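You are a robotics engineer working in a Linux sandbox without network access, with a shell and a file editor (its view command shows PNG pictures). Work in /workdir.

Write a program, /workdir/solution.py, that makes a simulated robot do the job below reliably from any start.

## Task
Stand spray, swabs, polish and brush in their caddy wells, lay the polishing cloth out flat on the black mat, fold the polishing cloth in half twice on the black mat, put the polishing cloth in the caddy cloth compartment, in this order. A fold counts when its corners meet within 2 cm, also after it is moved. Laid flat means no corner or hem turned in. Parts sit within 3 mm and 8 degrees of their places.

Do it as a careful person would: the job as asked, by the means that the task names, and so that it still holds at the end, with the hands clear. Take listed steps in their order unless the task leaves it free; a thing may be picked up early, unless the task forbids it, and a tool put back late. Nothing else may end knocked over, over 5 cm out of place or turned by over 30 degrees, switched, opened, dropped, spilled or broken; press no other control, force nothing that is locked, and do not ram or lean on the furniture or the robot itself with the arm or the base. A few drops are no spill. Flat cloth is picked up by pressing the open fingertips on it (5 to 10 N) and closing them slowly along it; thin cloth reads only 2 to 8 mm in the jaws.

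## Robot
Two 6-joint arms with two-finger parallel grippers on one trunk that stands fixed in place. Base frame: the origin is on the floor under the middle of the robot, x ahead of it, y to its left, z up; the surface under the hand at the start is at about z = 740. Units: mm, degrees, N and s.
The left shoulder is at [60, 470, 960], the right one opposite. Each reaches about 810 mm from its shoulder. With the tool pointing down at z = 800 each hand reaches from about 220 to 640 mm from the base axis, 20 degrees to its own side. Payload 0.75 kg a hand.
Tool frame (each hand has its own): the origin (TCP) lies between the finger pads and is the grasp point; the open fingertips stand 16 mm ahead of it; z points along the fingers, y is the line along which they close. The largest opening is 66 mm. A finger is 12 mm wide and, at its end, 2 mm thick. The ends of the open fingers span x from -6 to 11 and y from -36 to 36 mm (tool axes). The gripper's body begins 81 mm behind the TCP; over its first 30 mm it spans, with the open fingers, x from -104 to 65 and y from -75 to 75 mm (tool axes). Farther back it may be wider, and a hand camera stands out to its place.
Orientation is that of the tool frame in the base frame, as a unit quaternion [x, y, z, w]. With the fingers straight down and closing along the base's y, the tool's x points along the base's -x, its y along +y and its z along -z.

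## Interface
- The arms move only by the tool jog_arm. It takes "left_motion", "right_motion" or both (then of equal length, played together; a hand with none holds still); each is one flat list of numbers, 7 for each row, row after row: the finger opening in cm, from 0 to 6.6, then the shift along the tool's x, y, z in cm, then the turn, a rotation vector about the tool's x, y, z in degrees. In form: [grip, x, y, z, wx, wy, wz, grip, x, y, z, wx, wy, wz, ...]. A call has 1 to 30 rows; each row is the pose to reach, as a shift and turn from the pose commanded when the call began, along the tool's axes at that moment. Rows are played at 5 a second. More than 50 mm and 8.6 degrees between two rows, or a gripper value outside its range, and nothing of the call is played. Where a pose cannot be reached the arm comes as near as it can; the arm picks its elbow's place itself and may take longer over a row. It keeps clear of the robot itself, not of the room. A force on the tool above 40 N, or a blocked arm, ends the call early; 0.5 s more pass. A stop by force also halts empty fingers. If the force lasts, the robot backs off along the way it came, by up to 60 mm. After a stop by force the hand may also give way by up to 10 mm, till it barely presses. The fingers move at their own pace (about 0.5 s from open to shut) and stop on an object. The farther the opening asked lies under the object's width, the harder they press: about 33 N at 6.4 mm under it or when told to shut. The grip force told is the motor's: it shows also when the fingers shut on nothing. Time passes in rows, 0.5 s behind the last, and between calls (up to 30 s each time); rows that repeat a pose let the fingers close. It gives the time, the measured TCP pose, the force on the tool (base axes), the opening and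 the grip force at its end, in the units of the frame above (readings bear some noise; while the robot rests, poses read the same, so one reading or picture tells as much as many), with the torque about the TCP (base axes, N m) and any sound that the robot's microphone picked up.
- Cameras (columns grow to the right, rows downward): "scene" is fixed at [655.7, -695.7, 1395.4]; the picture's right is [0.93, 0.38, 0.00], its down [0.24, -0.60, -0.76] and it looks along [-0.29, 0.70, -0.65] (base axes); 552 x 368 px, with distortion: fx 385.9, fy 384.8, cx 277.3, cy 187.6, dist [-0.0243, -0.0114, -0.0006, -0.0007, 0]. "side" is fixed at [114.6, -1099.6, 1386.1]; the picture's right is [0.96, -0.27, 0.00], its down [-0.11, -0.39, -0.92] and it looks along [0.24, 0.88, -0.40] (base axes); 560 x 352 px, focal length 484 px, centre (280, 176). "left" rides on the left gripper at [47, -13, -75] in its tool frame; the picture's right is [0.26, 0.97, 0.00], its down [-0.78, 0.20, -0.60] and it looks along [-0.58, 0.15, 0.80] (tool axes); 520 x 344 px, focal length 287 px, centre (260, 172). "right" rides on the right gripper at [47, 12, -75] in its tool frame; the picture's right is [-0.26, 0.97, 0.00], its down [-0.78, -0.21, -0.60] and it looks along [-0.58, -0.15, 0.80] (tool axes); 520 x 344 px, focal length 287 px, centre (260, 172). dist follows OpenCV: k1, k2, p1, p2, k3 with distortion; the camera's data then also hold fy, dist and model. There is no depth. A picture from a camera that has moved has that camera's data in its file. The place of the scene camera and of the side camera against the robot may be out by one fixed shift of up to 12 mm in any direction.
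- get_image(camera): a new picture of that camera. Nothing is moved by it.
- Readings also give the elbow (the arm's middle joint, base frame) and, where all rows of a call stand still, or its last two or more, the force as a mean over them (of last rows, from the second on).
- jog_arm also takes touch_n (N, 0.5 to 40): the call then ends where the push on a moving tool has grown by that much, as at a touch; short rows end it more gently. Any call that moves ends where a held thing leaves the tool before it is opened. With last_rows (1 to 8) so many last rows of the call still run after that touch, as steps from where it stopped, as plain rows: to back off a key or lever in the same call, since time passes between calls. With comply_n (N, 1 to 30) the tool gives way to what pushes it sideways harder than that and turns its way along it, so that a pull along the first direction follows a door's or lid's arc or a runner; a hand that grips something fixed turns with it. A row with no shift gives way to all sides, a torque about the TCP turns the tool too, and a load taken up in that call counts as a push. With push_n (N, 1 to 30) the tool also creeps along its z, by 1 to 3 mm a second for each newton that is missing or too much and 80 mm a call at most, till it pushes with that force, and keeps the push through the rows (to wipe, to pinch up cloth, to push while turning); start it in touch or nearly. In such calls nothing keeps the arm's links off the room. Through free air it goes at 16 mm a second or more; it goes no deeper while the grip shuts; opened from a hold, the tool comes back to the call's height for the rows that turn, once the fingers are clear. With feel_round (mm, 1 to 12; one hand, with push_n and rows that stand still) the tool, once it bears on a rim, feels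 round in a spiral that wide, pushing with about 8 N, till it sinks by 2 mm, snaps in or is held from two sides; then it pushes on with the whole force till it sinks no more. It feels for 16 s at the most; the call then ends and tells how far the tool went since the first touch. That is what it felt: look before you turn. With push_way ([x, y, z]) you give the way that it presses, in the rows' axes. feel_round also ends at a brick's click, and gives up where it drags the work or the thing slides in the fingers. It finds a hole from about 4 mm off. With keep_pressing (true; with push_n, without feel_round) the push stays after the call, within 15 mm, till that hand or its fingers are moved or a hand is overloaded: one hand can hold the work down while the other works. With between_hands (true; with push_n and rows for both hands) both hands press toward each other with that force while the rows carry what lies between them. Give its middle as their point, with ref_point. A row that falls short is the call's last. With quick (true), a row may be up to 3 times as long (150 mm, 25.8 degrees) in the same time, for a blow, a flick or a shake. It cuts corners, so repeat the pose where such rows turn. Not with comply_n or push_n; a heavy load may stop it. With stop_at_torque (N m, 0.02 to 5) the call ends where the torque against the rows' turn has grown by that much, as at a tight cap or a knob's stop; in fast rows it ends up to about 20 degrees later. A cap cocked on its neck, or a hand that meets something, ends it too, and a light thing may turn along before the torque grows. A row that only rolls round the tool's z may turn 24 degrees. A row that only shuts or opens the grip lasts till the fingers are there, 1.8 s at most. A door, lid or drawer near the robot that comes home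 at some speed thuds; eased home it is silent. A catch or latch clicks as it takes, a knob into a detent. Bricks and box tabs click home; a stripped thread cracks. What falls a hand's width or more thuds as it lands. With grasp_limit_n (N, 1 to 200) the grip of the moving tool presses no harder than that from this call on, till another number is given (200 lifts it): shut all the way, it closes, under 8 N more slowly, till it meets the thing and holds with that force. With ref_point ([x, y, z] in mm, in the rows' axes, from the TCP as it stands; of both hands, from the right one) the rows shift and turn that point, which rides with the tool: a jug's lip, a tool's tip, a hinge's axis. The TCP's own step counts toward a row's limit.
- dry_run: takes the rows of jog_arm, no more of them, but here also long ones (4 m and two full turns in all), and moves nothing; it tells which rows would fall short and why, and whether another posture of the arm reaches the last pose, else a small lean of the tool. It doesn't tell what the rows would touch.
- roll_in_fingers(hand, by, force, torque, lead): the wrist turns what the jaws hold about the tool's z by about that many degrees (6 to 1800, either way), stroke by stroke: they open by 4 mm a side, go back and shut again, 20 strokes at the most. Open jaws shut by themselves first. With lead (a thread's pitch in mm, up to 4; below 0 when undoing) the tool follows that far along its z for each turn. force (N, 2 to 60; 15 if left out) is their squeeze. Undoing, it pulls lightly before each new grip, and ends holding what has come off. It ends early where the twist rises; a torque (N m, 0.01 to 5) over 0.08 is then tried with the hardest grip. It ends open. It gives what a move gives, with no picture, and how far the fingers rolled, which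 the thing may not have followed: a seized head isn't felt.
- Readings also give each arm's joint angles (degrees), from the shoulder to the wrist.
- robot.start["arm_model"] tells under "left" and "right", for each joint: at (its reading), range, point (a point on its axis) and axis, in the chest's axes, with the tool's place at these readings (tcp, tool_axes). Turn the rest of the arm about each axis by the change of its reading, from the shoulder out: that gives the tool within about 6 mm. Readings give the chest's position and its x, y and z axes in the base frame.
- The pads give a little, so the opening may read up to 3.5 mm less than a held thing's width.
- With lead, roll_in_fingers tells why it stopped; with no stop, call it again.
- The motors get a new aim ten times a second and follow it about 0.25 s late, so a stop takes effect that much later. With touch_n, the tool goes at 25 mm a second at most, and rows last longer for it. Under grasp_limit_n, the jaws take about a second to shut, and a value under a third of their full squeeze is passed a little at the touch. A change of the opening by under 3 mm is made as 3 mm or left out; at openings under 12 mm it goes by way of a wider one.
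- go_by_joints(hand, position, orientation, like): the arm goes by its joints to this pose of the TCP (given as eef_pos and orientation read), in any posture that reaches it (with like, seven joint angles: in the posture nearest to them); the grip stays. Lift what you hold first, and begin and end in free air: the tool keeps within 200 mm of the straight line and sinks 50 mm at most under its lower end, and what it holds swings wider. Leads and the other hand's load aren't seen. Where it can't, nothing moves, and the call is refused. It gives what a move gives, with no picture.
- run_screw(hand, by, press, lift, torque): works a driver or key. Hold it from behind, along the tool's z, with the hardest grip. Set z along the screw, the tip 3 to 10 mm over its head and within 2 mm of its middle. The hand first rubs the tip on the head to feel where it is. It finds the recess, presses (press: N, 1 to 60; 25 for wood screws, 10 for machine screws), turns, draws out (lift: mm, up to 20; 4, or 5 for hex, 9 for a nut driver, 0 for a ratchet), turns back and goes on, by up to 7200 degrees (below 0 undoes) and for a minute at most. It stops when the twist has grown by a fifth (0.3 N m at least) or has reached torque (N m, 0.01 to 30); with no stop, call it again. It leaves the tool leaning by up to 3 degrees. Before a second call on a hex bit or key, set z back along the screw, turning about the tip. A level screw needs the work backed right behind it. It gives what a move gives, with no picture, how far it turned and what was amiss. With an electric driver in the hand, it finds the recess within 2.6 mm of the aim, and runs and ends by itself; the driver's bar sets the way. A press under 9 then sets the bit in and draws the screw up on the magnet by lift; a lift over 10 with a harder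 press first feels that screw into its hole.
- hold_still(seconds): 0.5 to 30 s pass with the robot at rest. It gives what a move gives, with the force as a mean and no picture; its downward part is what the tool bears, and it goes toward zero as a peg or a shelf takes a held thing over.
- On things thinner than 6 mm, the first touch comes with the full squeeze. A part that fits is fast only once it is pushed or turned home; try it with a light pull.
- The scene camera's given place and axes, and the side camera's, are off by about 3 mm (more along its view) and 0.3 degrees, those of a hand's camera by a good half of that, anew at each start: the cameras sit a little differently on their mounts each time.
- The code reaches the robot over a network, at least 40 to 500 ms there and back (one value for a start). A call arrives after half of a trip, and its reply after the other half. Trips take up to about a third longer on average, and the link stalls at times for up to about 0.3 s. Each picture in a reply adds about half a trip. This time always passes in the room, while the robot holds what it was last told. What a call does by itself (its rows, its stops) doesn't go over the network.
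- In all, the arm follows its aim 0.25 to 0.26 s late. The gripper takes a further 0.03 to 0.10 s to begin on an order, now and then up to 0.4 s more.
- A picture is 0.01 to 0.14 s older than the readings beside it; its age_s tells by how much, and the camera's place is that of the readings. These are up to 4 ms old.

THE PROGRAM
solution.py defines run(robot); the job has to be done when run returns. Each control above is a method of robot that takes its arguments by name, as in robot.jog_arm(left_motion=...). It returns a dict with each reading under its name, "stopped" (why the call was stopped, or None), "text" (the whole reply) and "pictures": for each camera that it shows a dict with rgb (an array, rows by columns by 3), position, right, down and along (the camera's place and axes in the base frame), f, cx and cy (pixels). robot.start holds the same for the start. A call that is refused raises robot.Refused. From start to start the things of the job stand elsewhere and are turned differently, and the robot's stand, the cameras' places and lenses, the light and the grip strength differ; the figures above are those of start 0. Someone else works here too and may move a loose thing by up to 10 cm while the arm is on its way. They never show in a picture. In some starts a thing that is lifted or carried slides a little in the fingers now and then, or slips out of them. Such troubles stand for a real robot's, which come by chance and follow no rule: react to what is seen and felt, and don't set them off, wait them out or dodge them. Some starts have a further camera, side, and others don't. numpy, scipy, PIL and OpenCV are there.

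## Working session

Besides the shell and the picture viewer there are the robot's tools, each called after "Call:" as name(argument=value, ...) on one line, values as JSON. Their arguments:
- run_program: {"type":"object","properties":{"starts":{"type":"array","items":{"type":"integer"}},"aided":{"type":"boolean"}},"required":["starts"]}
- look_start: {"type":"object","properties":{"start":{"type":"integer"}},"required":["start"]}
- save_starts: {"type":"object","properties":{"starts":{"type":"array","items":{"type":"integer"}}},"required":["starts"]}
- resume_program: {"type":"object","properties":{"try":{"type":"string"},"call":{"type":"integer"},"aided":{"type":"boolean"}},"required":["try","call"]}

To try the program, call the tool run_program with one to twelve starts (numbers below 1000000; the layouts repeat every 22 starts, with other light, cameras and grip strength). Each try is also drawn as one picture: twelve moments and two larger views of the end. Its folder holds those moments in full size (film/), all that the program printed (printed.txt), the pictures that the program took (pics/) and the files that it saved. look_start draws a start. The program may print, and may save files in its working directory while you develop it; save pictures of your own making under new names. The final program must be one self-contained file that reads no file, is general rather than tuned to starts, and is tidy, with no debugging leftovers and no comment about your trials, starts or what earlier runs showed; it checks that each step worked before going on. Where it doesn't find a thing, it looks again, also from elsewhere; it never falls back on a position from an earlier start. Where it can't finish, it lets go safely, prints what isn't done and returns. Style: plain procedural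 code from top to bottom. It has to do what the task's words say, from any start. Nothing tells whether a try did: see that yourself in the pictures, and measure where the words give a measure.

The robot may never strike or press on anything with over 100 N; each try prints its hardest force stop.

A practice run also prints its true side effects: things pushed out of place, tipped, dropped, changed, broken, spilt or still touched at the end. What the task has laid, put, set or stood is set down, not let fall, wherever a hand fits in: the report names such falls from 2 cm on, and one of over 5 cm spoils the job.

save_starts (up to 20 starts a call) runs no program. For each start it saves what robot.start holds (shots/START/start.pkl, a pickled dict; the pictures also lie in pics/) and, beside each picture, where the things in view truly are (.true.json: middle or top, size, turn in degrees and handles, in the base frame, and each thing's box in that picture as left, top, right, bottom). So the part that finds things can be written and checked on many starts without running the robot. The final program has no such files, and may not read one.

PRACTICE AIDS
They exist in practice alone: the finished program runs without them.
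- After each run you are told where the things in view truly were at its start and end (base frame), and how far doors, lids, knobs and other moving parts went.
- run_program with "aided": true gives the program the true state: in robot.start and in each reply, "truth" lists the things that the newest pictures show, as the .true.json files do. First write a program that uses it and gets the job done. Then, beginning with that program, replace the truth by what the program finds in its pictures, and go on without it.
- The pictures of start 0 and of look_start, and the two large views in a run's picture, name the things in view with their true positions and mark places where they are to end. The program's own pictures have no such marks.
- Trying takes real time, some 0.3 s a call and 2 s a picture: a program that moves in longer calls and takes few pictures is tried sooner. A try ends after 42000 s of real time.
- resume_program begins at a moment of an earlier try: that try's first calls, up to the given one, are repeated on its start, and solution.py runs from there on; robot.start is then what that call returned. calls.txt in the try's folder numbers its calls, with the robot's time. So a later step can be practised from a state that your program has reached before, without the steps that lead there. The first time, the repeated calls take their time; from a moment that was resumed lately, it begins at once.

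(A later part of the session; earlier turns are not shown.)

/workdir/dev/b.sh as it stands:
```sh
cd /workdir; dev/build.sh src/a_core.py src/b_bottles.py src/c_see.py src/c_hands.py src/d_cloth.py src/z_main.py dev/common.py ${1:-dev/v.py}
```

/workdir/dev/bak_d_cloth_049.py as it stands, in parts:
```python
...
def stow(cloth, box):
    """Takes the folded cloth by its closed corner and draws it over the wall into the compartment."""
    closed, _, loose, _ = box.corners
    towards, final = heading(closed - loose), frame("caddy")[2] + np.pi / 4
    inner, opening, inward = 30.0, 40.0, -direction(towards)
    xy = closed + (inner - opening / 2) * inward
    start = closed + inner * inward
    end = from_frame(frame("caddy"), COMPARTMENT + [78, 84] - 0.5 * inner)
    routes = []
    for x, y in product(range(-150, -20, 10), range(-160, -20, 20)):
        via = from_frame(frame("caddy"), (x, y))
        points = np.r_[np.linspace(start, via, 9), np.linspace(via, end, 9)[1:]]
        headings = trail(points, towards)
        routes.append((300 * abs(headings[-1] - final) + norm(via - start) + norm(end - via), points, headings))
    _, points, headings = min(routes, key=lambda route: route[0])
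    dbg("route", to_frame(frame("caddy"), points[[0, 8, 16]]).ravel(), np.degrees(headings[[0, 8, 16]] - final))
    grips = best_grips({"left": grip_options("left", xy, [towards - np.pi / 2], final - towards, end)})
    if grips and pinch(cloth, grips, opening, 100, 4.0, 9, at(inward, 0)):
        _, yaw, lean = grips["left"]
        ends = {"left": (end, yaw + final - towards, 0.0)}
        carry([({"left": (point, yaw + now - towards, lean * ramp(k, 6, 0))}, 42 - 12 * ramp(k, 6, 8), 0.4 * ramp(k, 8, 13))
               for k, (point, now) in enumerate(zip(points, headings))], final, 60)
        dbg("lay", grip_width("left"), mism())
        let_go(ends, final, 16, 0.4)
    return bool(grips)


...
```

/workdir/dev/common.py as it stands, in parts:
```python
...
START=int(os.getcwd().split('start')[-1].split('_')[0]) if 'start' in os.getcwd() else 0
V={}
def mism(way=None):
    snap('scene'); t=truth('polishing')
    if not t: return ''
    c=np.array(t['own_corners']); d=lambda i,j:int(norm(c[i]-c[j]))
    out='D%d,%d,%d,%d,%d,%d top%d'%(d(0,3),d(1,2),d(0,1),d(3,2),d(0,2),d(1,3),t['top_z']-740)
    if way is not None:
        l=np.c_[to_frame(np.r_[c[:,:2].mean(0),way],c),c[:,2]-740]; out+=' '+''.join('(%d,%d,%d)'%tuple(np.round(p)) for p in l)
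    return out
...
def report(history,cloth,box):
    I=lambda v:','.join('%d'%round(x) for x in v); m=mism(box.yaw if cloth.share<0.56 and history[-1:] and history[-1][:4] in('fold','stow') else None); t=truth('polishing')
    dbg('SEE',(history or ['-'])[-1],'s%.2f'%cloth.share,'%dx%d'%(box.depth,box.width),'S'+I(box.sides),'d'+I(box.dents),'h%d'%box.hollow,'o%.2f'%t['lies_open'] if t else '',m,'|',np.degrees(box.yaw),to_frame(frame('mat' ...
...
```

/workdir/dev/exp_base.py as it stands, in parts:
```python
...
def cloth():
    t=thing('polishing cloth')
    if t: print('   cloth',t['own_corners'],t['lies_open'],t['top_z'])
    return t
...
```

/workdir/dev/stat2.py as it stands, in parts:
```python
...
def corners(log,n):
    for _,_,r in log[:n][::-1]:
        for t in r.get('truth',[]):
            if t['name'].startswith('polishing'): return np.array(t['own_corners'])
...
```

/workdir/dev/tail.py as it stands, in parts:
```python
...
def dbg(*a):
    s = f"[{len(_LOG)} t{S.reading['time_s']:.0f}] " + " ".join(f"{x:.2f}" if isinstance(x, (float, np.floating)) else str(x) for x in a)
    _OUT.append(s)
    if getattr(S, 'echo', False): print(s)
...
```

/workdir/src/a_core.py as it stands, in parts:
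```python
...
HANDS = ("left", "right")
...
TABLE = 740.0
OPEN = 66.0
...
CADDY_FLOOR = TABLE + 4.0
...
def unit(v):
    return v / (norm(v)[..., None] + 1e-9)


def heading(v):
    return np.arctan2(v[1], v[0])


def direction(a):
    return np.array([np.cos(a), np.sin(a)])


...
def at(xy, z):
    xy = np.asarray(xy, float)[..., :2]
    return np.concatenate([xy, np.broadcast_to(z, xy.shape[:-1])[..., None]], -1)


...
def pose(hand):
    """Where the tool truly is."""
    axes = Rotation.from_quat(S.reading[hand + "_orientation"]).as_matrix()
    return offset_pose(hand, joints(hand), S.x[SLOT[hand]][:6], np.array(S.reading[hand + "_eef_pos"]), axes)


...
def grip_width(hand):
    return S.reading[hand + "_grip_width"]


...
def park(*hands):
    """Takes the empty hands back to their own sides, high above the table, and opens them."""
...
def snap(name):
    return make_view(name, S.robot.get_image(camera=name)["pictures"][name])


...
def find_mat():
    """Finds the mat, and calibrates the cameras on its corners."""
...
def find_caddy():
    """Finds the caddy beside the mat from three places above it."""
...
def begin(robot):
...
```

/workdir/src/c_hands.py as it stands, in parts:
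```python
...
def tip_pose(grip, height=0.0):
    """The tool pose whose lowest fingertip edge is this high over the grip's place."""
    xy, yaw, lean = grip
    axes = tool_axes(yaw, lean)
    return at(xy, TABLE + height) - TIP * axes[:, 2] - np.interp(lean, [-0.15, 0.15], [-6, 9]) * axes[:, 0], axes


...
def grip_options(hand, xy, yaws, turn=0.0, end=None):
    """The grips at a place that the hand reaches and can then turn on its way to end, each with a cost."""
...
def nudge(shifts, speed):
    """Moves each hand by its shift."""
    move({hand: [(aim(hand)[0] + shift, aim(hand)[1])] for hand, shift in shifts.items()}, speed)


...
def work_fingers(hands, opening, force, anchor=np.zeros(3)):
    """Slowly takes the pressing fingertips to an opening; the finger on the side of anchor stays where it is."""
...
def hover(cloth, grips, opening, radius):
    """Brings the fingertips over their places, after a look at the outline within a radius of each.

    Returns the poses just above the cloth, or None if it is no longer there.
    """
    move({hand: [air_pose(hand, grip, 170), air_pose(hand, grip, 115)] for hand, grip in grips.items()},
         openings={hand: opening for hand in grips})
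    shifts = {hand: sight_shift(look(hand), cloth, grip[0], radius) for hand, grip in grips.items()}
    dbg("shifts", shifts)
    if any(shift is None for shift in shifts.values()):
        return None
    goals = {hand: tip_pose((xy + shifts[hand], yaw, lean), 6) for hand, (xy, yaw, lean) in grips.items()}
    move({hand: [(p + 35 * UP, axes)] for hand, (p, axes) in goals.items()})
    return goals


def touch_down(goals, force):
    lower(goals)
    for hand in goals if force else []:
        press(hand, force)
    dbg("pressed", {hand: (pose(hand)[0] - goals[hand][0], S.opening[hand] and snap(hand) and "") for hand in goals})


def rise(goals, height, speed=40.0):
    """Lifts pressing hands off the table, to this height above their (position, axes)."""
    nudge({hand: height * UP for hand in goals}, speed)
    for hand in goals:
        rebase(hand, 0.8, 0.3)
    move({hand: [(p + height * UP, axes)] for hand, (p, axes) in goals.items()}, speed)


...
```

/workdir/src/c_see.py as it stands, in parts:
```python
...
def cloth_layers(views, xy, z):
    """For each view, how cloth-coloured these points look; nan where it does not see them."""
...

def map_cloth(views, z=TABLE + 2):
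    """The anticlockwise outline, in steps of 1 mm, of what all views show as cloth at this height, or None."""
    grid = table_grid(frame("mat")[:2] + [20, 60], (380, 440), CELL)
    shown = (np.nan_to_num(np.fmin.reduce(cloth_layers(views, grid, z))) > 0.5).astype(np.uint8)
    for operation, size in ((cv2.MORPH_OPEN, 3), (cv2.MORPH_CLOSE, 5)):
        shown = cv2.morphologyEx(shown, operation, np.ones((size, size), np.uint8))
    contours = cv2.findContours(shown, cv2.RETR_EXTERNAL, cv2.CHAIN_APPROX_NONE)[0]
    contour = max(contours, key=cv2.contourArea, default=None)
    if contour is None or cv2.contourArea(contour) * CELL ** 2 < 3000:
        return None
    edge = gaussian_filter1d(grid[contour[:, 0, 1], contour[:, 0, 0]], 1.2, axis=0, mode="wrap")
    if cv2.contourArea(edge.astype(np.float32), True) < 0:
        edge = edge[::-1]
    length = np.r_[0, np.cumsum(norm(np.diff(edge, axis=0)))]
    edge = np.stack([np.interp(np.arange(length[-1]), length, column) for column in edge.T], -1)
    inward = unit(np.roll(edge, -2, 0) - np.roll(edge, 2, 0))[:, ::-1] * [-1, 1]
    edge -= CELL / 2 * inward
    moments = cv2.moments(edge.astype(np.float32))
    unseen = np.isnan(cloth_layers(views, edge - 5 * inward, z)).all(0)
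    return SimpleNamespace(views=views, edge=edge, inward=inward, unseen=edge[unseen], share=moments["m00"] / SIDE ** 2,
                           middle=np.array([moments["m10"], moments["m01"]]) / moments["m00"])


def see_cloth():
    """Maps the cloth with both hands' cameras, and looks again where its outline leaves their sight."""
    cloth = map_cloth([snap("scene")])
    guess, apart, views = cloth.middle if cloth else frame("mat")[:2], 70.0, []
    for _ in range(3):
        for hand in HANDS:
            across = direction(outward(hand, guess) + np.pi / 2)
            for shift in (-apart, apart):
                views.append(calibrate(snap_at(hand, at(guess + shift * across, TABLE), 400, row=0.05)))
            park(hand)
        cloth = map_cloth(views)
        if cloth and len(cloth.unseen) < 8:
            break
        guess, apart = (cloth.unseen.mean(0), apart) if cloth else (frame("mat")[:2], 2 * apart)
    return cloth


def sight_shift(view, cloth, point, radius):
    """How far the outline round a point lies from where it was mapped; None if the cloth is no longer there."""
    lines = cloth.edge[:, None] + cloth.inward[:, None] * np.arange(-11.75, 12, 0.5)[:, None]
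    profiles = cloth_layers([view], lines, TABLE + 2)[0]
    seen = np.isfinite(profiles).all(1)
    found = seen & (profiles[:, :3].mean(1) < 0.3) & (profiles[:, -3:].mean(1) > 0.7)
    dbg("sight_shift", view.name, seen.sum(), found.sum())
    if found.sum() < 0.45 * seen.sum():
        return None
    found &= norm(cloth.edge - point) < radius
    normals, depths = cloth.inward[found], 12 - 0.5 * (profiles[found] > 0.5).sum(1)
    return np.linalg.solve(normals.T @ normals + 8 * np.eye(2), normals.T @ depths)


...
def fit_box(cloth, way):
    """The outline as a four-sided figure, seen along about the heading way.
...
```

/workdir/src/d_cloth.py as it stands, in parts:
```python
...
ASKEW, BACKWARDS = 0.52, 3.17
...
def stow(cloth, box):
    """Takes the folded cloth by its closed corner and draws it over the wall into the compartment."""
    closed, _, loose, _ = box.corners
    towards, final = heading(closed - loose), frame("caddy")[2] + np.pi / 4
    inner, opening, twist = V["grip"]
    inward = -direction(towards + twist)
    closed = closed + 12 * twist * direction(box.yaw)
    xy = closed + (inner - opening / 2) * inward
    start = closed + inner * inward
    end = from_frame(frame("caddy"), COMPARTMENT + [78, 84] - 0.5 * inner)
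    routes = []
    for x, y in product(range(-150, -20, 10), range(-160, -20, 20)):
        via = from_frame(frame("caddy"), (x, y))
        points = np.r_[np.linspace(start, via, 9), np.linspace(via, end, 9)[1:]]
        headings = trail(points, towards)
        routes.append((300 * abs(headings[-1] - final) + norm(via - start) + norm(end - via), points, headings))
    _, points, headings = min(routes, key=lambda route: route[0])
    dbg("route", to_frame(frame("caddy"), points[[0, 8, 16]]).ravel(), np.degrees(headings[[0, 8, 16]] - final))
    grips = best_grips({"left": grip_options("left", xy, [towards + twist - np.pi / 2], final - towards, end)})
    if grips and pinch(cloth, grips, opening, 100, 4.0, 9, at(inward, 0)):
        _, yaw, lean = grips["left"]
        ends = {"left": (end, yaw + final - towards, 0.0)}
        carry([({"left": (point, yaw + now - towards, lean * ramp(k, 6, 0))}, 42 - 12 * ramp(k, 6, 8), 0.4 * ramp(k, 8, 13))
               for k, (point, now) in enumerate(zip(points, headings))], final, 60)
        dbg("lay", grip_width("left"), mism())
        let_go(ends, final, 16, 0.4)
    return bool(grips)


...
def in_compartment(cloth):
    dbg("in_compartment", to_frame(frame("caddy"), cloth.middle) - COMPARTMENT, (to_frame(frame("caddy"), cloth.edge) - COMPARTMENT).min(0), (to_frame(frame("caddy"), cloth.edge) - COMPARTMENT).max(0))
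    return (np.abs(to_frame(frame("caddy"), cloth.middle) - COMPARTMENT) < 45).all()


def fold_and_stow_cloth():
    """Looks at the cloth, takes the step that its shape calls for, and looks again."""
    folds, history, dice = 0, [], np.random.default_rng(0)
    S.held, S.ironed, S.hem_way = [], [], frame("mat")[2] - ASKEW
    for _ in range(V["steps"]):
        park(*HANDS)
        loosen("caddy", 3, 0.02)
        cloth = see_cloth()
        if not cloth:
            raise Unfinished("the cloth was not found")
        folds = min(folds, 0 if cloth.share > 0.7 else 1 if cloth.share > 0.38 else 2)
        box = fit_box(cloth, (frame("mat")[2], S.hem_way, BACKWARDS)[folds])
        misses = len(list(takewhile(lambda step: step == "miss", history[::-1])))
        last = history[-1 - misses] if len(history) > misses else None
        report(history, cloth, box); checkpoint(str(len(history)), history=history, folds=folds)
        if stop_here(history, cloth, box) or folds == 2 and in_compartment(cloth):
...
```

```bash
cd /workdir && python3 - <<'E'
p='src/d_cloth.py'; s=open(p).read()
s=s.replace("""    inner, opening, twist = V["grip"]
    inward = -direction(towards + twist)
    closed = closed + 12 * twist * direction(box.yaw)
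""","""    inner, opening, inward = V["inner"], V["inner"] + 10, -direction(towards)
""").replace("[towards + twist - np.pi / 2]","[towards - np.pi / 2]")
s=s.replace("cloth = see_cloth()","cloth = see_cloth(CADDY_FLOOR if history[-1:] == [\"stow\"] else TABLE)")
open(p,'w').write(s)
p='src/c_see.py'; s=open(p).read()
s=s.replace("def map_cloth(views, z=TABLE + 2):","def map_cloth(views, z):").replace("SimpleNamespace(views=views, edge=edge,","SimpleNamespace(views=views, z=z, edge=edge,")
s=s.replace("def see_cloth():","def see_cloth(floor):").replace('map_cloth([snap("scene")])','map_cloth([snap("scene")], floor + 2)').replace("map_cloth(views)","map_cloth(views, floor + 2)")
s=s.replace("cloth_layers([view], lines, TABLE + 2)[0]","cloth_layers([view], lines, cloth.z)[0]")
open(p,'w').write(s)
p='src/c_hands.py'; s=open(p).read()
s=s.replace("tip_pose((xy + shifts[hand], yaw, lean), 6)","tip_pose((xy + shifts[hand], yaw, lean), cloth.z - TABLE + 4)")
open(p,'w').write(s)
E
cat > dev/v.py <<'E'
STARTS=[924,926,935,946,948,957,968,970,979,990,992,22011]
def variant(k):
    V.update(steps=10,inset=20.,wider=11,side=-1,late=0,inner=[30.,40.][k//4%2],ops=['VP','PV','WP','QV'][k%4])
    dbg('variant',V)
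def any_grip(xy,yaws):
    options=[(cost,hand,grip) for hand in HANDS for cost,grip in grip_options(hand,xy,yaws)[:1]]
    if options:
        _,hand,grip=min(options,key=lambda o:o[0]); dbg('TRY grip',hand,np.degrees(grip[1:])); return {hand:grip}
    dbg('TRY nogrip')
def squeeze(cloth,box,depth,gap):
    closed,_,loose,_=box.corners; towards=heading(closed-loose)
    grips=any_grip(loose+depth*direction(towards),[towards,towards+np.pi])
    if goals:=grips and hover(cloth,grips,OPEN,70):
        hand=list(goals)[0]
        touch_down(goals,3.0)
        work_fingers(goals,gap,3.0)
        dbg('TRY squeezed',grip_width(hand),snap(hand) and '',mism(box.yaw))
        work_fingers(goals,OPEN,0)
        rise(goals,28)
def pat(cloth,box,side,distance,along):
    loose,other=box.corners[2],box.corners[side]
    way=unit(other-loose); inward=unit(box.corners[4-side]-loose)
    grips=any_grip(loose+along*way-9*inward,[heading(way),heading(-way)]) or any_grip(loose+along*way-16*inward,[heading(inward),heading(-inward)])
    if goals:=grips and hover(cloth,grips,0.0,70):
        hand=list(goals)[0]
        touch_down(goals,3.0); snap(hand)
        nudge({hand:at((7+distance)*inward,0)},15)
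        dbg('TRY patted',side,(pose(hand)[0]-goals[hand][0])[:2]@inward-7,snap(hand) and '',mism(box.yaw))
        nudge({hand:at(-(7+distance)*inward,4)},25)
        rise(goals,28)
def do(op,cloth,box,floor):
    if op=='V': squeeze(cloth,box,22,40.)
    if op=='W': squeeze(cloth,box,22,30.)
    if op=='P': pat(cloth,box,1,18,22); pat(cloth,box,3,14,28)
    if op=='Q': pat(cloth,box,1,28,22)
    park(*HANDS); vars(cloth).update(vars(see_cloth(floor))); vars(box).update(vars(fit_box(cloth,BACKWARDS)))
    report(['fold'+op],cloth,box)
def stop_here(history,cloth,box):
    if history[-1:]==['fold2']: do(V['ops'][0],cloth,box,TABLE)
    if history[-1:]==['stow'] and in_compartment(cloth):
        for op in V['ops']: do(op,cloth,box,CADDY_FLOOR)
    return len(_LOG)>450
def run(robot):
    begin(robot); variant(STARTS.index(START))
    park(*HANDS); find_mat(); find_caddy()
    fold_and_stow_cloth()
E
sed -i 's/len(_LOG)>450/len(_LOG)>500/' dev/v.py
sh dev/b.sh && tail -12 dev/t_mock.py; timeout 500 python dev/t_mock.py 924 926 935 946 2>&1 | tail -30 | cut -c1-200
```

```text
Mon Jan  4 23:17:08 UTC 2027
    hook('stretch',lambda r,c,p,i,d:(print('   stretch',r,end=''),i==9 and W.update(poly=shape(sq+[(0,148)]))))
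    hook('uncurl',lambda r,*a:print('   uncurl',r))
    hook('straighten',lambda r,*a:(print('   straighten',r),W.update(poly=W['half'])))
    hook('fold_second',lambda r,*a:r=='slip' and W.update(half=W['poly'],poly=W['poly']+0.1*(W['poly'][::-1]-W['poly'])))
    G.update(calibrate=lambda v:v,find_mat=fm,tcloth=lambda:0,truth=lambda n:None,mism=lambda *a:'',local=lambda *a:'',find_caddy=lambda:0,stand_bottle=lambda n:0,checkpoint=lambda *a,**k:0)
    m.r['text']=''
    try: G['_run'](m)
    except Exception as e: print('  EXC',repr(e),[f.lineno for f in traceback.extract_tb(e.__traceback__)])
    print('   t',int(m.r['time_s']),'calls',m.n,'cpu',int(time.time()-t0)); open('view/mock.txt','w').write('\n'.join(G['_OUT']))
if os.environ.get('SHOW'):
    W['poly']=rect(G['on_mat'](25,15),S.x[32],297,297); cl=G['see_cloth'](); print(cl.share,len(cl.unseen),len(cl.views))
    cv2.imwrite('view/a.png',np.hstack([(v.rgb*(0.5+0.5*v.free[...,None]))[::2,::2,::-1] for v in cl.views[:4]]))
== 924
   pull
   laid 360 [309, 30, -64, 0] [456, -205, 133, 0]
   draw   stretch True   laid 205 [470, 77, -93, 0] [455, -207, 86, 0]
   laid 195 [343, -42, -33, 24] [449, -111, -33, 0]
   stow True  route [ -83.2 -262.5  -70.   -40.    63.    29. ] [ 4.5 35.   0.5]
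   t 475 calls 310 cpu 8
== 926
   pull
   laid 360 [309, 29, -66, 0] [456, -205, 133, 0]
   draw   stretch True   laid 205 [495, 30, -96, 20] [465, -253, 83, 0]
   laid 195 [351, -80, -36, 24] [454, -155, -36, 0]
   stow True  route [ -86.7 -216.7  -60.   -40.    63.    29. ] [ 7.6 29.   0.4]
   t 490 calls 324 cpu 8
== 935
   pull
   laid 360 [308, 30, -65, 0] [456, -206, 132, 0]
   draw   stretch True   laid 205 [461, 68, -92, 0] [447, -216, 87, 0]
   laid 195 [339, -51, -33, 24] [446, -120, -33, 0]
   stow True  route [ -83.7 -253.7  -60.   -40.    63.    29. ] [ 4.8 32.3  1.7]
   t 477 calls 309 cpu 8
== 946
   pull
   laid 360 [309, 30, -64, 0] [456, -205, 133, 0]
   draw   stretch True   laid 205 [470, 77, -93, 0] [455, -207, 86, 0]
   laid 195 [343, -42, -33, 24] [449, -111, -33, 0]
   stow True  route [ -83.2 -262.5  -70.   -40.    63.    29. ] [ 4.5 35.   0.5]
   t 463 calls 297 cpu 7
```

```bash
cd /workdir && for s in 924 926 935 946 957; do timeout 500 python dev/t_mock.py $s >/dev/null 2>&1; echo == $s; grep -h "grip\|patted\|squeezed\|SEE fold2" view/mock.txt | cut -c1-100; done
```

```text
== 924
[0 t330] SEE fold2 s0.25 150x150 S148,147,147,146 d1,2,2,2 h1   | 181.50 [-132.8   24.9] 0
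[0 t330] TRY grip right [46.5  0. ]
[0 t342] TRY squeezed 40.00  
[0 t401] TRY grip left [41.8  0. ]
[0 t413] TRY squeezed 40.00  
[0 t430] TRY grip left [-93.2   0. ]
[0 t443] TRY patted 1 18.00  
[0 t447] TRY grip left [-2.7  0. ]
[0 t459] TRY patted 3 14.00  
== 926
[0 t328] SEE fold2 s0.25 150x150 S145,147,145,147 d2,1,2,2 h1   | 181.63 [-132.3   68.6] 0
[0 t328] TRY grip right [91.5  0. ]
[0 t341] TRY patted 1 18.00  
[0 t345] TRY grip right [1.5 0. ]
[0 t358] TRY patted 3 14.00  
[0 t415] TRY grip left [-96.   0.]
[0 t427] TRY patted 1 18.00  
[0 t431] TRY grip left [-5.3  0. ]
[0 t444] TRY patted 3 14.00  
[0 t461] TRY grip left [39.  0.]
[0 t473] TRY squeezed 40.00  
== 935
[0 t328] SEE fold2 s0.25 150x150 S148,146,147,146 d1,2,1,2 h1   | 181.56 [-133.    33.8] 0
[0 t328] TRY grip right [46.8  0. ]
[0 t340] TRY squeezed 30.00  
[0 t400] TRY grip left [41.9  0. ]
[0 t413] TRY squeezed 30.00  
[0 t432] TRY grip left [-93.4   0. ]
[0 t444] TRY patted 1 18.00  
[0 t448] TRY grip left [-2.4  0. ]
[0 t461] TRY patted 3 14.00  
== 946
[0 t330] SEE fold2 s0.25 150x150 S148,147,147,146 d1,2,2,2 h1   | 181.50 [-132.8   24.9] 0
[0 t330] TRY grip right [91.6  0. ]
[0 t342] TRY patted 1 28.00  
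[0 t402] TRY grip left [-93.2   0. ]
[0 t416] TRY patted 1 28.00  
[0 t433] TRY grip left [41.8  0. ]
[0 t446] TRY squeezed 40.00  
== 957
[0 t328] SEE fold2 s0.25 150x150 S148,146,147,146 d1,2,1,2 h1   | 181.56 [-133.    33.8] 0
[0 t328] TRY grip right [92.  0.]
[0 t341] TRY patted 1 18.00  
[0 t344] TRY grip right [1.7 0. ]
[0 t357] TRY patted 3 14.00  
[0 t417] TRY grip left [-93.4   0. ]
[0 t430] TRY patted 1 18.00  
[0 t433] TRY grip left [-2.4  0. ]
[0 t446] TRY patted 3 14.00  
[0 t462] TRY grip left [41.9  0. ]
[0 t475] TRY squeezed 40.00  
```

Call:
run_program(starts=[924,926,935,946,948,957,968,970,979,990,992,22011], aided=true)

```text
start 924: the program ran to its end; ended at 635 s after 496 calls; force stops 0; side effects: none; picture: runs/051_start924/film.png
truly, at the start (base frame, mm): spray bottle middle [293.0, 143.0, 791.0], turned 93.0 degrees; swab tube middle [340.0, 249.0, 781.0], turned -36.0 degrees; polish bottle middle [308.0, 427.0, 777.0], turned 44.0 degrees; lens brush middle [363.0, 410.0, 780.0], turned -122.0 degrees; polishing cloth middle [544.0, -66.0, 756.0], its own corners [[564.0, 45.0, 741.0], [556.0, -48.0, 741.0], [621.0, -171.0, 745.0], [433.0, -35.0, 741.0]], 31% lying open; black mat top [479.0, -76.0, 740.0], turned -93.0 degrees; caddy cloth compartment top [495.0, 229.0, 744.0], turned -93.0 degrees; disc care caddy middle [497.0, 269.0, 753.0], turned -93.0 degrees
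truly, at the end (base frame, mm): spray bottle middle [293.0, 143.0, 791.0], turned 93.0 degrees; swab tube middle [340.0, 249.0, 781.0], turned -36.0 degrees; polish bottle middle [308.0, 427.0, 777.0], turned 44.0 degrees; lens brush middle [363.0, 410.0, 780.0], turned -122.0 degrees; polishing cloth middle [511.0, 238.0, 748.0], its own corners [[446.0, 162.0, 746.0], [446.0, 168.0, 752.0], [443.0, 168.0, 749.0], [442.0, 165.0, 747.0]], 26% lying open; black mat top [479.0, -76.0, 740.0], turned -93.0 degrees; caddy cloth compartment top [496.0, 229.0, 744.0], turned -93.0 degrees; disc care caddy middle [498.0, 269.0, 753.0], turned -93.0 degrees

start 926: the program ran to its end; ended at 656 s after 517 calls; force stops 0; side effects: none; picture: runs/051_start926/film.png
truly, at the start (base frame, mm): spray bottle middle [320.0, 141.0, 791.0], turned 13.0 degrees; swab tube middle [345.0, 429.0, 781.0], turned -164.0 degrees; polish bottle middle [362.0, 231.0, 777.0], turned -114.0 degrees; lens brush middle [348.0, 370.0, 780.0], turned -121.0 degrees; polishing cloth middle [557.0, -151.0, 754.0], its own corners [[552.0, -34.0, 741.0], [571.0, -123.0, 742.0], [655.0, -274.0, 741.0], [438.0, -162.0, 741.0]], 34% lying open; black mat top [496.0, -124.0, 740.0], turned -96.0 degrees; caddy cloth compartment top [527.0, 180.0, 744.0], turned -96.0 degrees; disc care caddy middle [531.0, 220.0, 753.0], turned -96.0 degrees
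truly, at the end (base frame, mm): spray bottle middle [320.0, 141.0, 791.0], turned 13.0 degrees; swab tube middle [345.0, 429.0, 781.0], turned -164.0 degrees; polish bottle middle [362.0, 231.0, 777.0], turned -114.0 degrees; lens brush middle [348.0, 370.0, 780.0], turned -121.0 degrees; polishing cloth middle [544.0, 188.0, 749.0], its own corners [[475.0, 117.0, 745.0], [476.0, 121.0, 753.0], [472.0, 124.0, 748.0], [472.0, 120.0, 747.0]], 26% lying open; black mat top [496.0, -124.0, 740.0], turned -96.0 degrees; caddy cloth compartment top [528.0, 180.0, 744.0], turned -96.0 degrees; disc care caddy middle [531.0, 219.0, 753.0], turned -96.0 degrees

start 935: the program ran to its end; ended at 620 s after 491 calls; force stops 0; side effects: none; picture: runs/051_start935/film.png
truly, at the start (base frame, mm): spray bottle middle [332.0, 174.0, 791.0], turned 32.0 degrees; swab tube middle [333.0, 430.0, 781.0], turned -113.0 degrees; polish bottle middle [333.0, 301.0, 777.0], turned -166.0 degrees; lens brush middle [298.0, 376.0, 780.0], turned -84.0 degrees; polishing cloth middle [520.0, -191.0, 753.0], its own corners [[526.0, -79.0, 741.0], [533.0, -176.0, 741.0], [574.0, -352.0, 741.0], [392.0, -190.0, 741.0]], 37% lying open; black mat top [471.0, -85.0, 740.0], turned -93.0 degrees; caddy cloth compartment top [489.0, 220.0, 744.0], turned -93.0 degrees; disc care caddy middle [491.0, 260.0, 753.0], turned -93.0 degrees
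truly, at the end (base frame, mm): spray bottle middle [332.0, 174.0, 791.0], turned 32.0 degrees; swab tube middle [333.0, 430.0, 781.0], turned -113.0 degrees; polish bottle middle [333.0, 301.0, 777.0], turned -166.0 degrees; lens brush middle [298.0, 376.0, 780.0], turned -84.0 degrees; polishing cloth middle [509.0, 224.0, 748.0], its own corners [[445.0, 149.0, 745.0], [446.0, 153.0, 753.0], [441.0, 151.0, 749.0], [443.0, 150.0, 746.0]], 25% lying open; black mat top [471.0, -85.0, 740.0], turned -93.0 degrees; caddy cloth compartment top [489.0, 220.0, 744.0], turned -93.0 degrees; disc care caddy middle [492.0, 260.0, 753.0], turned -93.0 degrees

start 946: the program ran to its end; ended at 735 s after 476 calls; force stops 0; side effects: none; picture: runs/051_start946/film.png
truly, at the start (base frame, mm): spray bottle middle [293.0, 143.0, 791.0], turned 93.0 degrees; swab tube middle [340.0, 249.0, 781.0], turned -36.0 degrees; polish bottle middle [308.0, 427.0, 777.0], turned 44.0 degrees; lens brush middle [363.0, 410.0, 780.0], turned -122.0 degrees; polishing cloth middle [544.0, -66.0, 756.0], its own corners [[564.0, 45.0, 741.0], [556.0, -48.0, 741.0], [621.0, -171.0, 745.0], [433.0, -35.0, 741.0]], 31% lying open; black mat top [479.0, -76.0, 740.0], turned -93.0 degrees; caddy cloth compartment top [495.0, 229.0, 744.0], turned -93.0 degrees; disc care caddy middle [497.0, 269.0, 753.0], turned -93.0 degrees
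truly, at the end (base frame, mm): spray bottle middle [293.0, 143.0, 791.0], turned 93.0 degrees; swab tube middle [340.0, 249.0, 781.0], turned -36.0 degrees; polish bottle middle [308.0, 427.0, 777.0], turned 44.0 degrees; lens brush middle [363.0, 410.0, 780.0], turned -122.0 degrees; polishing cloth middle [515.0, 235.0, 748.0], its own corners [[448.0, 163.0, 745.0], [451.0, 163.0, 753.0], [445.0, 165.0, 747.0], [444.0, 167.0, 745.0]], 26% lying open; black mat top [479.0, -76.0, 740.0], turned -93.0 degrees; caddy cloth compartment top [496.0, 229.0, 744.0], turned -93.0 degrees; disc care caddy middle [498.0, 268.0, 753.0], turned -93.0 degrees

start 948: the program ran to its end; ended at 719 s after 490 calls; force stops 0; side effects: none; picture: runs/051_start948/film.png
truly, at the start (base frame, mm): spray bottle middle [320.0, 141.0, 791.0], turned 13.0 degrees; swab tube middle [345.0, 429.0, 781.0], turned -164.0 degrees; polish bottle middle [362.0, 231.0, 777.0], turned -114.0 degrees; lens brush middle [348.0, 370.0, 780.0], turned -121.0 degrees; polishing cloth middle [557.0, -151.0, 754.0], its own corners [[552.0, -34.0, 741.0], [571.0, -123.0, 742.0], [655.0, -274.0, 741.0], [438.0, -162.0, 741.0]], 34% lying open; black mat top [496.0, -124.0, 740.0], turned -96.0 degrees; caddy cloth compartment top [527.0, 180.0, 744.0], turned -96.0 degrees; disc care caddy middle [531.0, 220.0, 753.0], turned -96.0 degrees
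truly, at the end (base frame, mm): spray bottle middle [320.0, 141.0, 791.0], turned 13.0 degrees; swab tube middle [345.0, 429.0, 781.0], turned -164.0 degrees; polish bottle middle [362.0, 231.0, 777.0], turned -114.0 degrees; lens brush middle [348.0, 370.0, 780.0], turned -121.0 degrees; polishing cloth middle [542.0, 185.0, 751.0], its own corners [[475.0, 115.0, 745.0], [472.0, 122.0, 752.0], [467.0, 128.0, 749.0], [468.0, 116.0, 747.0]], 25% lying open; black mat top [496.0, -124.0, 740.0], turned -96.0 degrees; caddy cloth compartment top [527.0, 180.0, 744.0], turned -96.0 degrees; disc care caddy middle [531.0, 220.0, 753.0], turned -96.0 degrees

start 957: the program ran to its end; ended at 757 s after 518 calls; force stops 0; side effects: none; picture: runs/051_start957/film.png
truly, at the start (base frame, mm): spray bottle middle [332.0, 174.0, 791.0], turned 32.0 degrees; swab tube middle [333.0, 430.0, 781.0], turned -113.0 degrees; polish bottle middle [333.0, 301.0, 777.0], turned -166.0 degrees; lens brush middle [298.0, 376.0, 780.0], turned -84.0 degrees; polishing cloth middle [520.0, -192.0, 753.0], its own corners [[526.0, -79.0, 741.0], [533.0, -176.0, 741.0], [573.0, -352.0, 741.0], [392.0, -190.0, 741.0]], 37% lying open; black mat top [471.0, -85.0, 740.0], turned -93.0 degrees; caddy cloth compartment top [489.0, 220.0, 744.0], turned -93.0 degrees; disc care caddy middle [492.0, 260.0, 753.0], turned -93.0 degrees
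truly, at the end (base frame, mm): spray bottle middle [332.0, 174.0, 791.0], turned 32.0 degrees; swab tube middle [333.0, 430.0, 781.0], turned -113.0 degrees; polish bottle middle [333.0, 301.0, 777.0], turned -166.0 degrees; lens brush middle [298.0, 376.0, 780.0], turned -84.0 degrees; polishing cloth middle [504.0, 237.0, 748.0], its own corners [[431.0, 170.0, 745.0], [436.0, 171.0, 753.0], [429.0, 173.0, 747.0], [428.0, 175.0, 746.0]], 25% lying open; black mat top [471.0, -85.0, 740.0], turned -93.0 degrees; caddy cloth compartment top [489.0, 221.0, 744.0], turned -93.0 degrees; disc care caddy middle [491.0, 260.0, 753.0], turned -93.0 degrees

start 968: the program ran to its end; ended at 784 s after 503 calls; force stops 0; side effects: none; picture: runs/051_start968/film.png
truly, at the start (base frame, mm): spray bottle middle [293.0, 143.0, 791.0], turned 93.0 degrees; swab tube middle [340.0, 249.0, 781.0], turned -36.0 degrees; polish bottle middle [308.0, 427.0, 777.0], turned 44.0 degrees; lens brush middle [363.0, 410.0, 780.0], turned -122.0 degrees; polishing cloth middle [544.0, -66.0, 756.0], its own corners [[564.0, 45.0, 741.0], [556.0, -48.0, 741.0], [621.0, -171.0, 745.0], [433.0, -35.0, 741.0]], 31% lying open; black mat top [479.0, -76.0, 740.0], turned -93.0 degrees; caddy cloth compartment top [495.0, 229.0, 744.0], turned -93.0 degrees; disc care caddy middle [497.0, 269.0, 753.0], turned -93.0 degrees
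truly, at the end (base frame, mm): spray bottle middle [293.0, 143.0, 791.0], turned 93.0 degrees; swab tube middle [340.0, 249.0, 781.0], turned -36.0 degrees; polish bottle middle [308.0, 427.0, 777.0], turned 44.0 degrees; lens brush middle [363.0, 410.0, 780.0], turned -122.0 degrees; polishing cloth middle [506.0, 244.0, 748.0], its own corners [[445.0, 174.0, 746.0], [440.0, 173.0, 750.0], [437.0, 173.0, 748.0], [437.0, 176.0, 747.0]], 25% lying open; black mat top [479.0, -76.0, 740.0], turned -93.0 degrees; caddy cloth compartment top [495.0, 229.0, 744.0], turned -93.0 degrees; disc care caddy middle [497.0, 269.0, 753.0], turned -93.0 degrees

start 970: the program ran to its end; ended at 729 s after 514 calls; force stops 0; side effects: none; picture: runs/051_start970/film.png
truly, at the start (base frame, mm): spray bottle middle [320.0, 141.0, 791.0], turned 13.0 degrees; swab tube middle [345.0, 429.0, 781.0], turned -164.0 degrees; polish bottle middle [362.0, 231.0, 777.0], turned -114.0 degrees; lens brush middle [348.0, 370.0, 780.0], turned -121.0 degrees; polishing cloth middle [557.0, -151.0, 754.0], its own corners [[552.0, -34.0, 741.0], [571.0, -123.0, 742.0], [655.0, -274.0, 741.0], [438.0, -162.0, 741.0]], 34% lying open; black mat top [496.0, -124.0, 740.0], turned -96.0 degrees; caddy cloth compartment top [527.0, 180.0, 744.0], turned -96.0 degrees; disc care caddy middle [531.0, 220.0, 753.0], turned -96.0 degrees
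truly, at the end (base frame, mm): spray bottle middle [320.0, 141.0, 791.0], turned 13.0 degrees; swab tube middle [345.0, 429.0, 781.0], turned -164.0 degrees; polish bottle middle [362.0, 231.0, 777.0], turned -114.0 degrees; lens brush middle [348.0, 370.0, 780.0], turned -121.0 degrees; polishing cloth middle [537.0, 199.0, 748.0], its own corners [[466.0, 129.0, 745.0], [466.0, 138.0, 752.0], [460.0, 139.0, 747.0], [460.0, 135.0, 745.0]], 26% lying open; black mat top [496.0, -124.0, 740.0], turned -96.0 degrees; caddy cloth compartment top [527.0, 181.0, 744.0], turned -96.0 degrees; disc care caddy middle [531.0, 220.0, 753.0], turned -96.0 degrees

start 979: the program ran to its end; ended at 730 s after 503 calls; force stops 0; side effects: none; picture: runs/051_start979/film.png
truly, at the start (base frame, mm): spray bottle middle [332.0, 174.0, 791.0], turned 32.0 degrees; swab tube middle [333.0, 430.0, 781.0], turned -113.0 degrees; polish bottle middle [333.0, 301.0, 777.0], turned -166.0 degrees; lens brush middle [298.0, 376.0, 780.0], turned -84.0 degrees; polishing cloth middle [520.0, -192.0, 753.0], its own corners [[526.0, -79.0, 741.0], [533.0, -176.0, 741.0], [573.0, -352.0, 741.0], [392.0, -190.0, 741.0]], 37% lying open; black mat top [471.0, -85.0, 740.0], turned -93.0 degrees; caddy cloth compartment top [489.0, 220.0, 744.0], turned -93.0 degrees; disc care caddy middle [492.0, 260.0, 753.0], turned -93.0 degrees
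truly, at the end (base frame, mm): spray bottle middle [332.0, 174.0, 791.0], turned 32.0 degrees; swab tube middle [333.0, 430.0, 781.0], turned -113.0 degrees; polish bottle middle [333.0, 301.0, 777.0], turned -166.0 degrees; lens brush middle [298.0, 376.0, 780.0], turned -84.0 degrees; polishing cloth middle [507.0, 225.0, 750.0], its own corners [[441.0, 150.0, 745.0], [443.0, 157.0, 757.0], [436.0, 160.0, 748.0], [436.0, 155.0, 746.0]], 25% lying open; black mat top [471.0, -85.0, 740.0], turned -93.0 degrees; caddy cloth compartment top [490.0, 220.0, 744.0], turned -93.0 degrees; disc care caddy middle [492.0, 260.0, 753.0], turned -93.0 degrees

start 990: the program ran to its end; ended at 883 s after 517 calls; force stops 0; side effects: none; picture: runs/051_start990/film.png
truly, at the start (base frame, mm): spray bottle middle [293.0, 143.0, 791.0], turned 93.0 degrees; swab tube middle [340.0, 249.0, 781.0], turned -36.0 degrees; polish bottle middle [308.0, 427.0, 777.0], turned 44.0 degrees; lens brush middle [363.0, 410.0, 780.0], turned -122.0 degrees; polishing cloth middle [544.0, -66.0, 756.0], its own corners [[564.0, 45.0, 741.0], [556.0, -48.0, 741.0], [621.0, -171.0, 745.0], [433.0, -35.0, 741.0]], 31% lying open; black mat top [479.0, -76.0, 740.0], turned -93.0 degrees; caddy cloth compartment top [495.0, 229.0, 744.0], turned -93.0 degrees; disc care caddy middle [497.0, 269.0, 753.0], turned -93.0 degrees
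truly, at the end (base frame, mm): spray bottle middle [293.0, 143.0, 791.0], turned 93.0 degrees; swab tube middle [340.0, 249.0, 781.0], turned -36.0 degrees; polish bottle middle [308.0, 427.0, 777.0], turned 44.0 degrees; lens brush middle [363.0, 410.0, 780.0], turned -122.0 degrees; polishing cloth middle [512.0, 237.0, 749.0], its own corners [[443.0, 164.0, 745.0], [446.0, 168.0, 754.0], [440.0, 171.0, 750.0], [441.0, 167.0, 746.0]], 25% lying open; black mat top [479.0, -76.0, 740.0], turned -93.0 degrees; caddy cloth compartment top [495.0, 229.0, 744.0], turned -93.0 degrees; disc care caddy middle [497.0, 269.0, 753.0], turned -93.0 degrees

start 992: the program ran to its end; ended at 637 s after 492 calls; force stops 0; side effects: none; picture: runs/051_start992/film.png
truly, at the start (base frame, mm): spray bottle middle [320.0, 141.0, 791.0], turned 13.0 degrees; swab tube middle [345.0, 429.0, 781.0], turned -164.0 degrees; polish bottle middle [362.0, 231.0, 777.0], turned -114.0 degrees; lens brush middle [348.0, 370.0, 780.0], turned -121.0 degrees; polishing cloth middle [557.0, -151.0, 754.0], its own corners [[552.0, -34.0, 741.0], [571.0, -123.0, 742.0], [655.0, -274.0, 741.0], [438.0, -162.0, 741.0]], 34% lying open; black mat top [496.0, -123.0, 740.0], turned -96.0 degrees; caddy cloth compartment top [527.0, 181.0, 744.0], turned -96.0 degrees; disc care caddy middle [531.0, 220.0, 753.0], turned -96.0 degrees
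truly, at the end (base frame, mm): spray bottle middle [320.0, 141.0, 791.0], turned 13.0 degrees; swab tube middle [345.0, 429.0, 781.0], turned -164.0 degrees; polish bottle middle [362.0, 231.0, 777.0], turned -114.0 degrees; lens brush middle [348.0, 370.0, 780.0], turned -121.0 degrees; polishing cloth middle [542.0, 189.0, 748.0], its own corners [[471.0, 119.0, 745.0], [473.0, 123.0, 752.0], [468.0, 123.0, 749.0], [468.0, 120.0, 747.0]], 26% lying open; black mat top [496.0, -123.0, 740.0], turned -96.0 degrees; caddy cloth compartment top [527.0, 181.0, 744.0], turned -96.0 degrees; disc care caddy middle [531.0, 220.0, 753.0], turned -96.0 degrees

start 22011: the program ran to its end; ended at 675 s after 476 calls; force stops 0; side effects: none; picture: runs/051_start22011/film.png
truly, at the start (base frame, mm): spray bottle middle [332.0, 174.0, 791.0], turned 32.0 degrees; swab tube middle [333.0, 430.0, 781.0], turned -113.0 degrees; polish bottle middle [333.0, 301.0, 777.0], turned -166.0 degrees; lens brush middle [298.0, 376.0, 780.0], turned -84.0 degrees; polishing cloth middle [520.0, -191.0, 753.0], its own corners [[526.0, -79.0, 741.0], [533.0, -176.0, 741.0], [574.0, -352.0, 741.0], [392.0, -190.0, 741.0]], 37% lying open; black mat top [471.0, -85.0, 740.0], turned -93.0 degrees; caddy cloth compartment top [489.0, 220.0, 744.0], turned -93.0 degrees; disc care caddy middle [491.0, 260.0, 753.0], turned -93.0 degrees
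truly, at the end (base frame, mm): spray bottle middle [332.0, 174.0, 791.0], turned 32.0 degrees; swab tube middle [333.0, 430.0, 781.0], turned -113.0 degrees; polish bottle middle [333.0, 301.0, 777.0], turned -166.0 degrees; lens brush middle [298.0, 376.0, 780.0], turned -84.0 degrees; polishing cloth middle [510.0, 225.0, 748.0], its own corners [[444.0, 148.0, 745.0], [444.0, 153.0, 753.0], [440.0, 156.0, 747.0], [438.0, 155.0, 745.0]], 26% lying open; black mat top [471.0, -85.0, 740.0], turned -93.0 degrees; caddy cloth compartment top [489.0, 220.0, 744.0], turned -93.0 degrees; disc care caddy middle [492.0, 260.0, 753.0], turned -93.0 degrees
```

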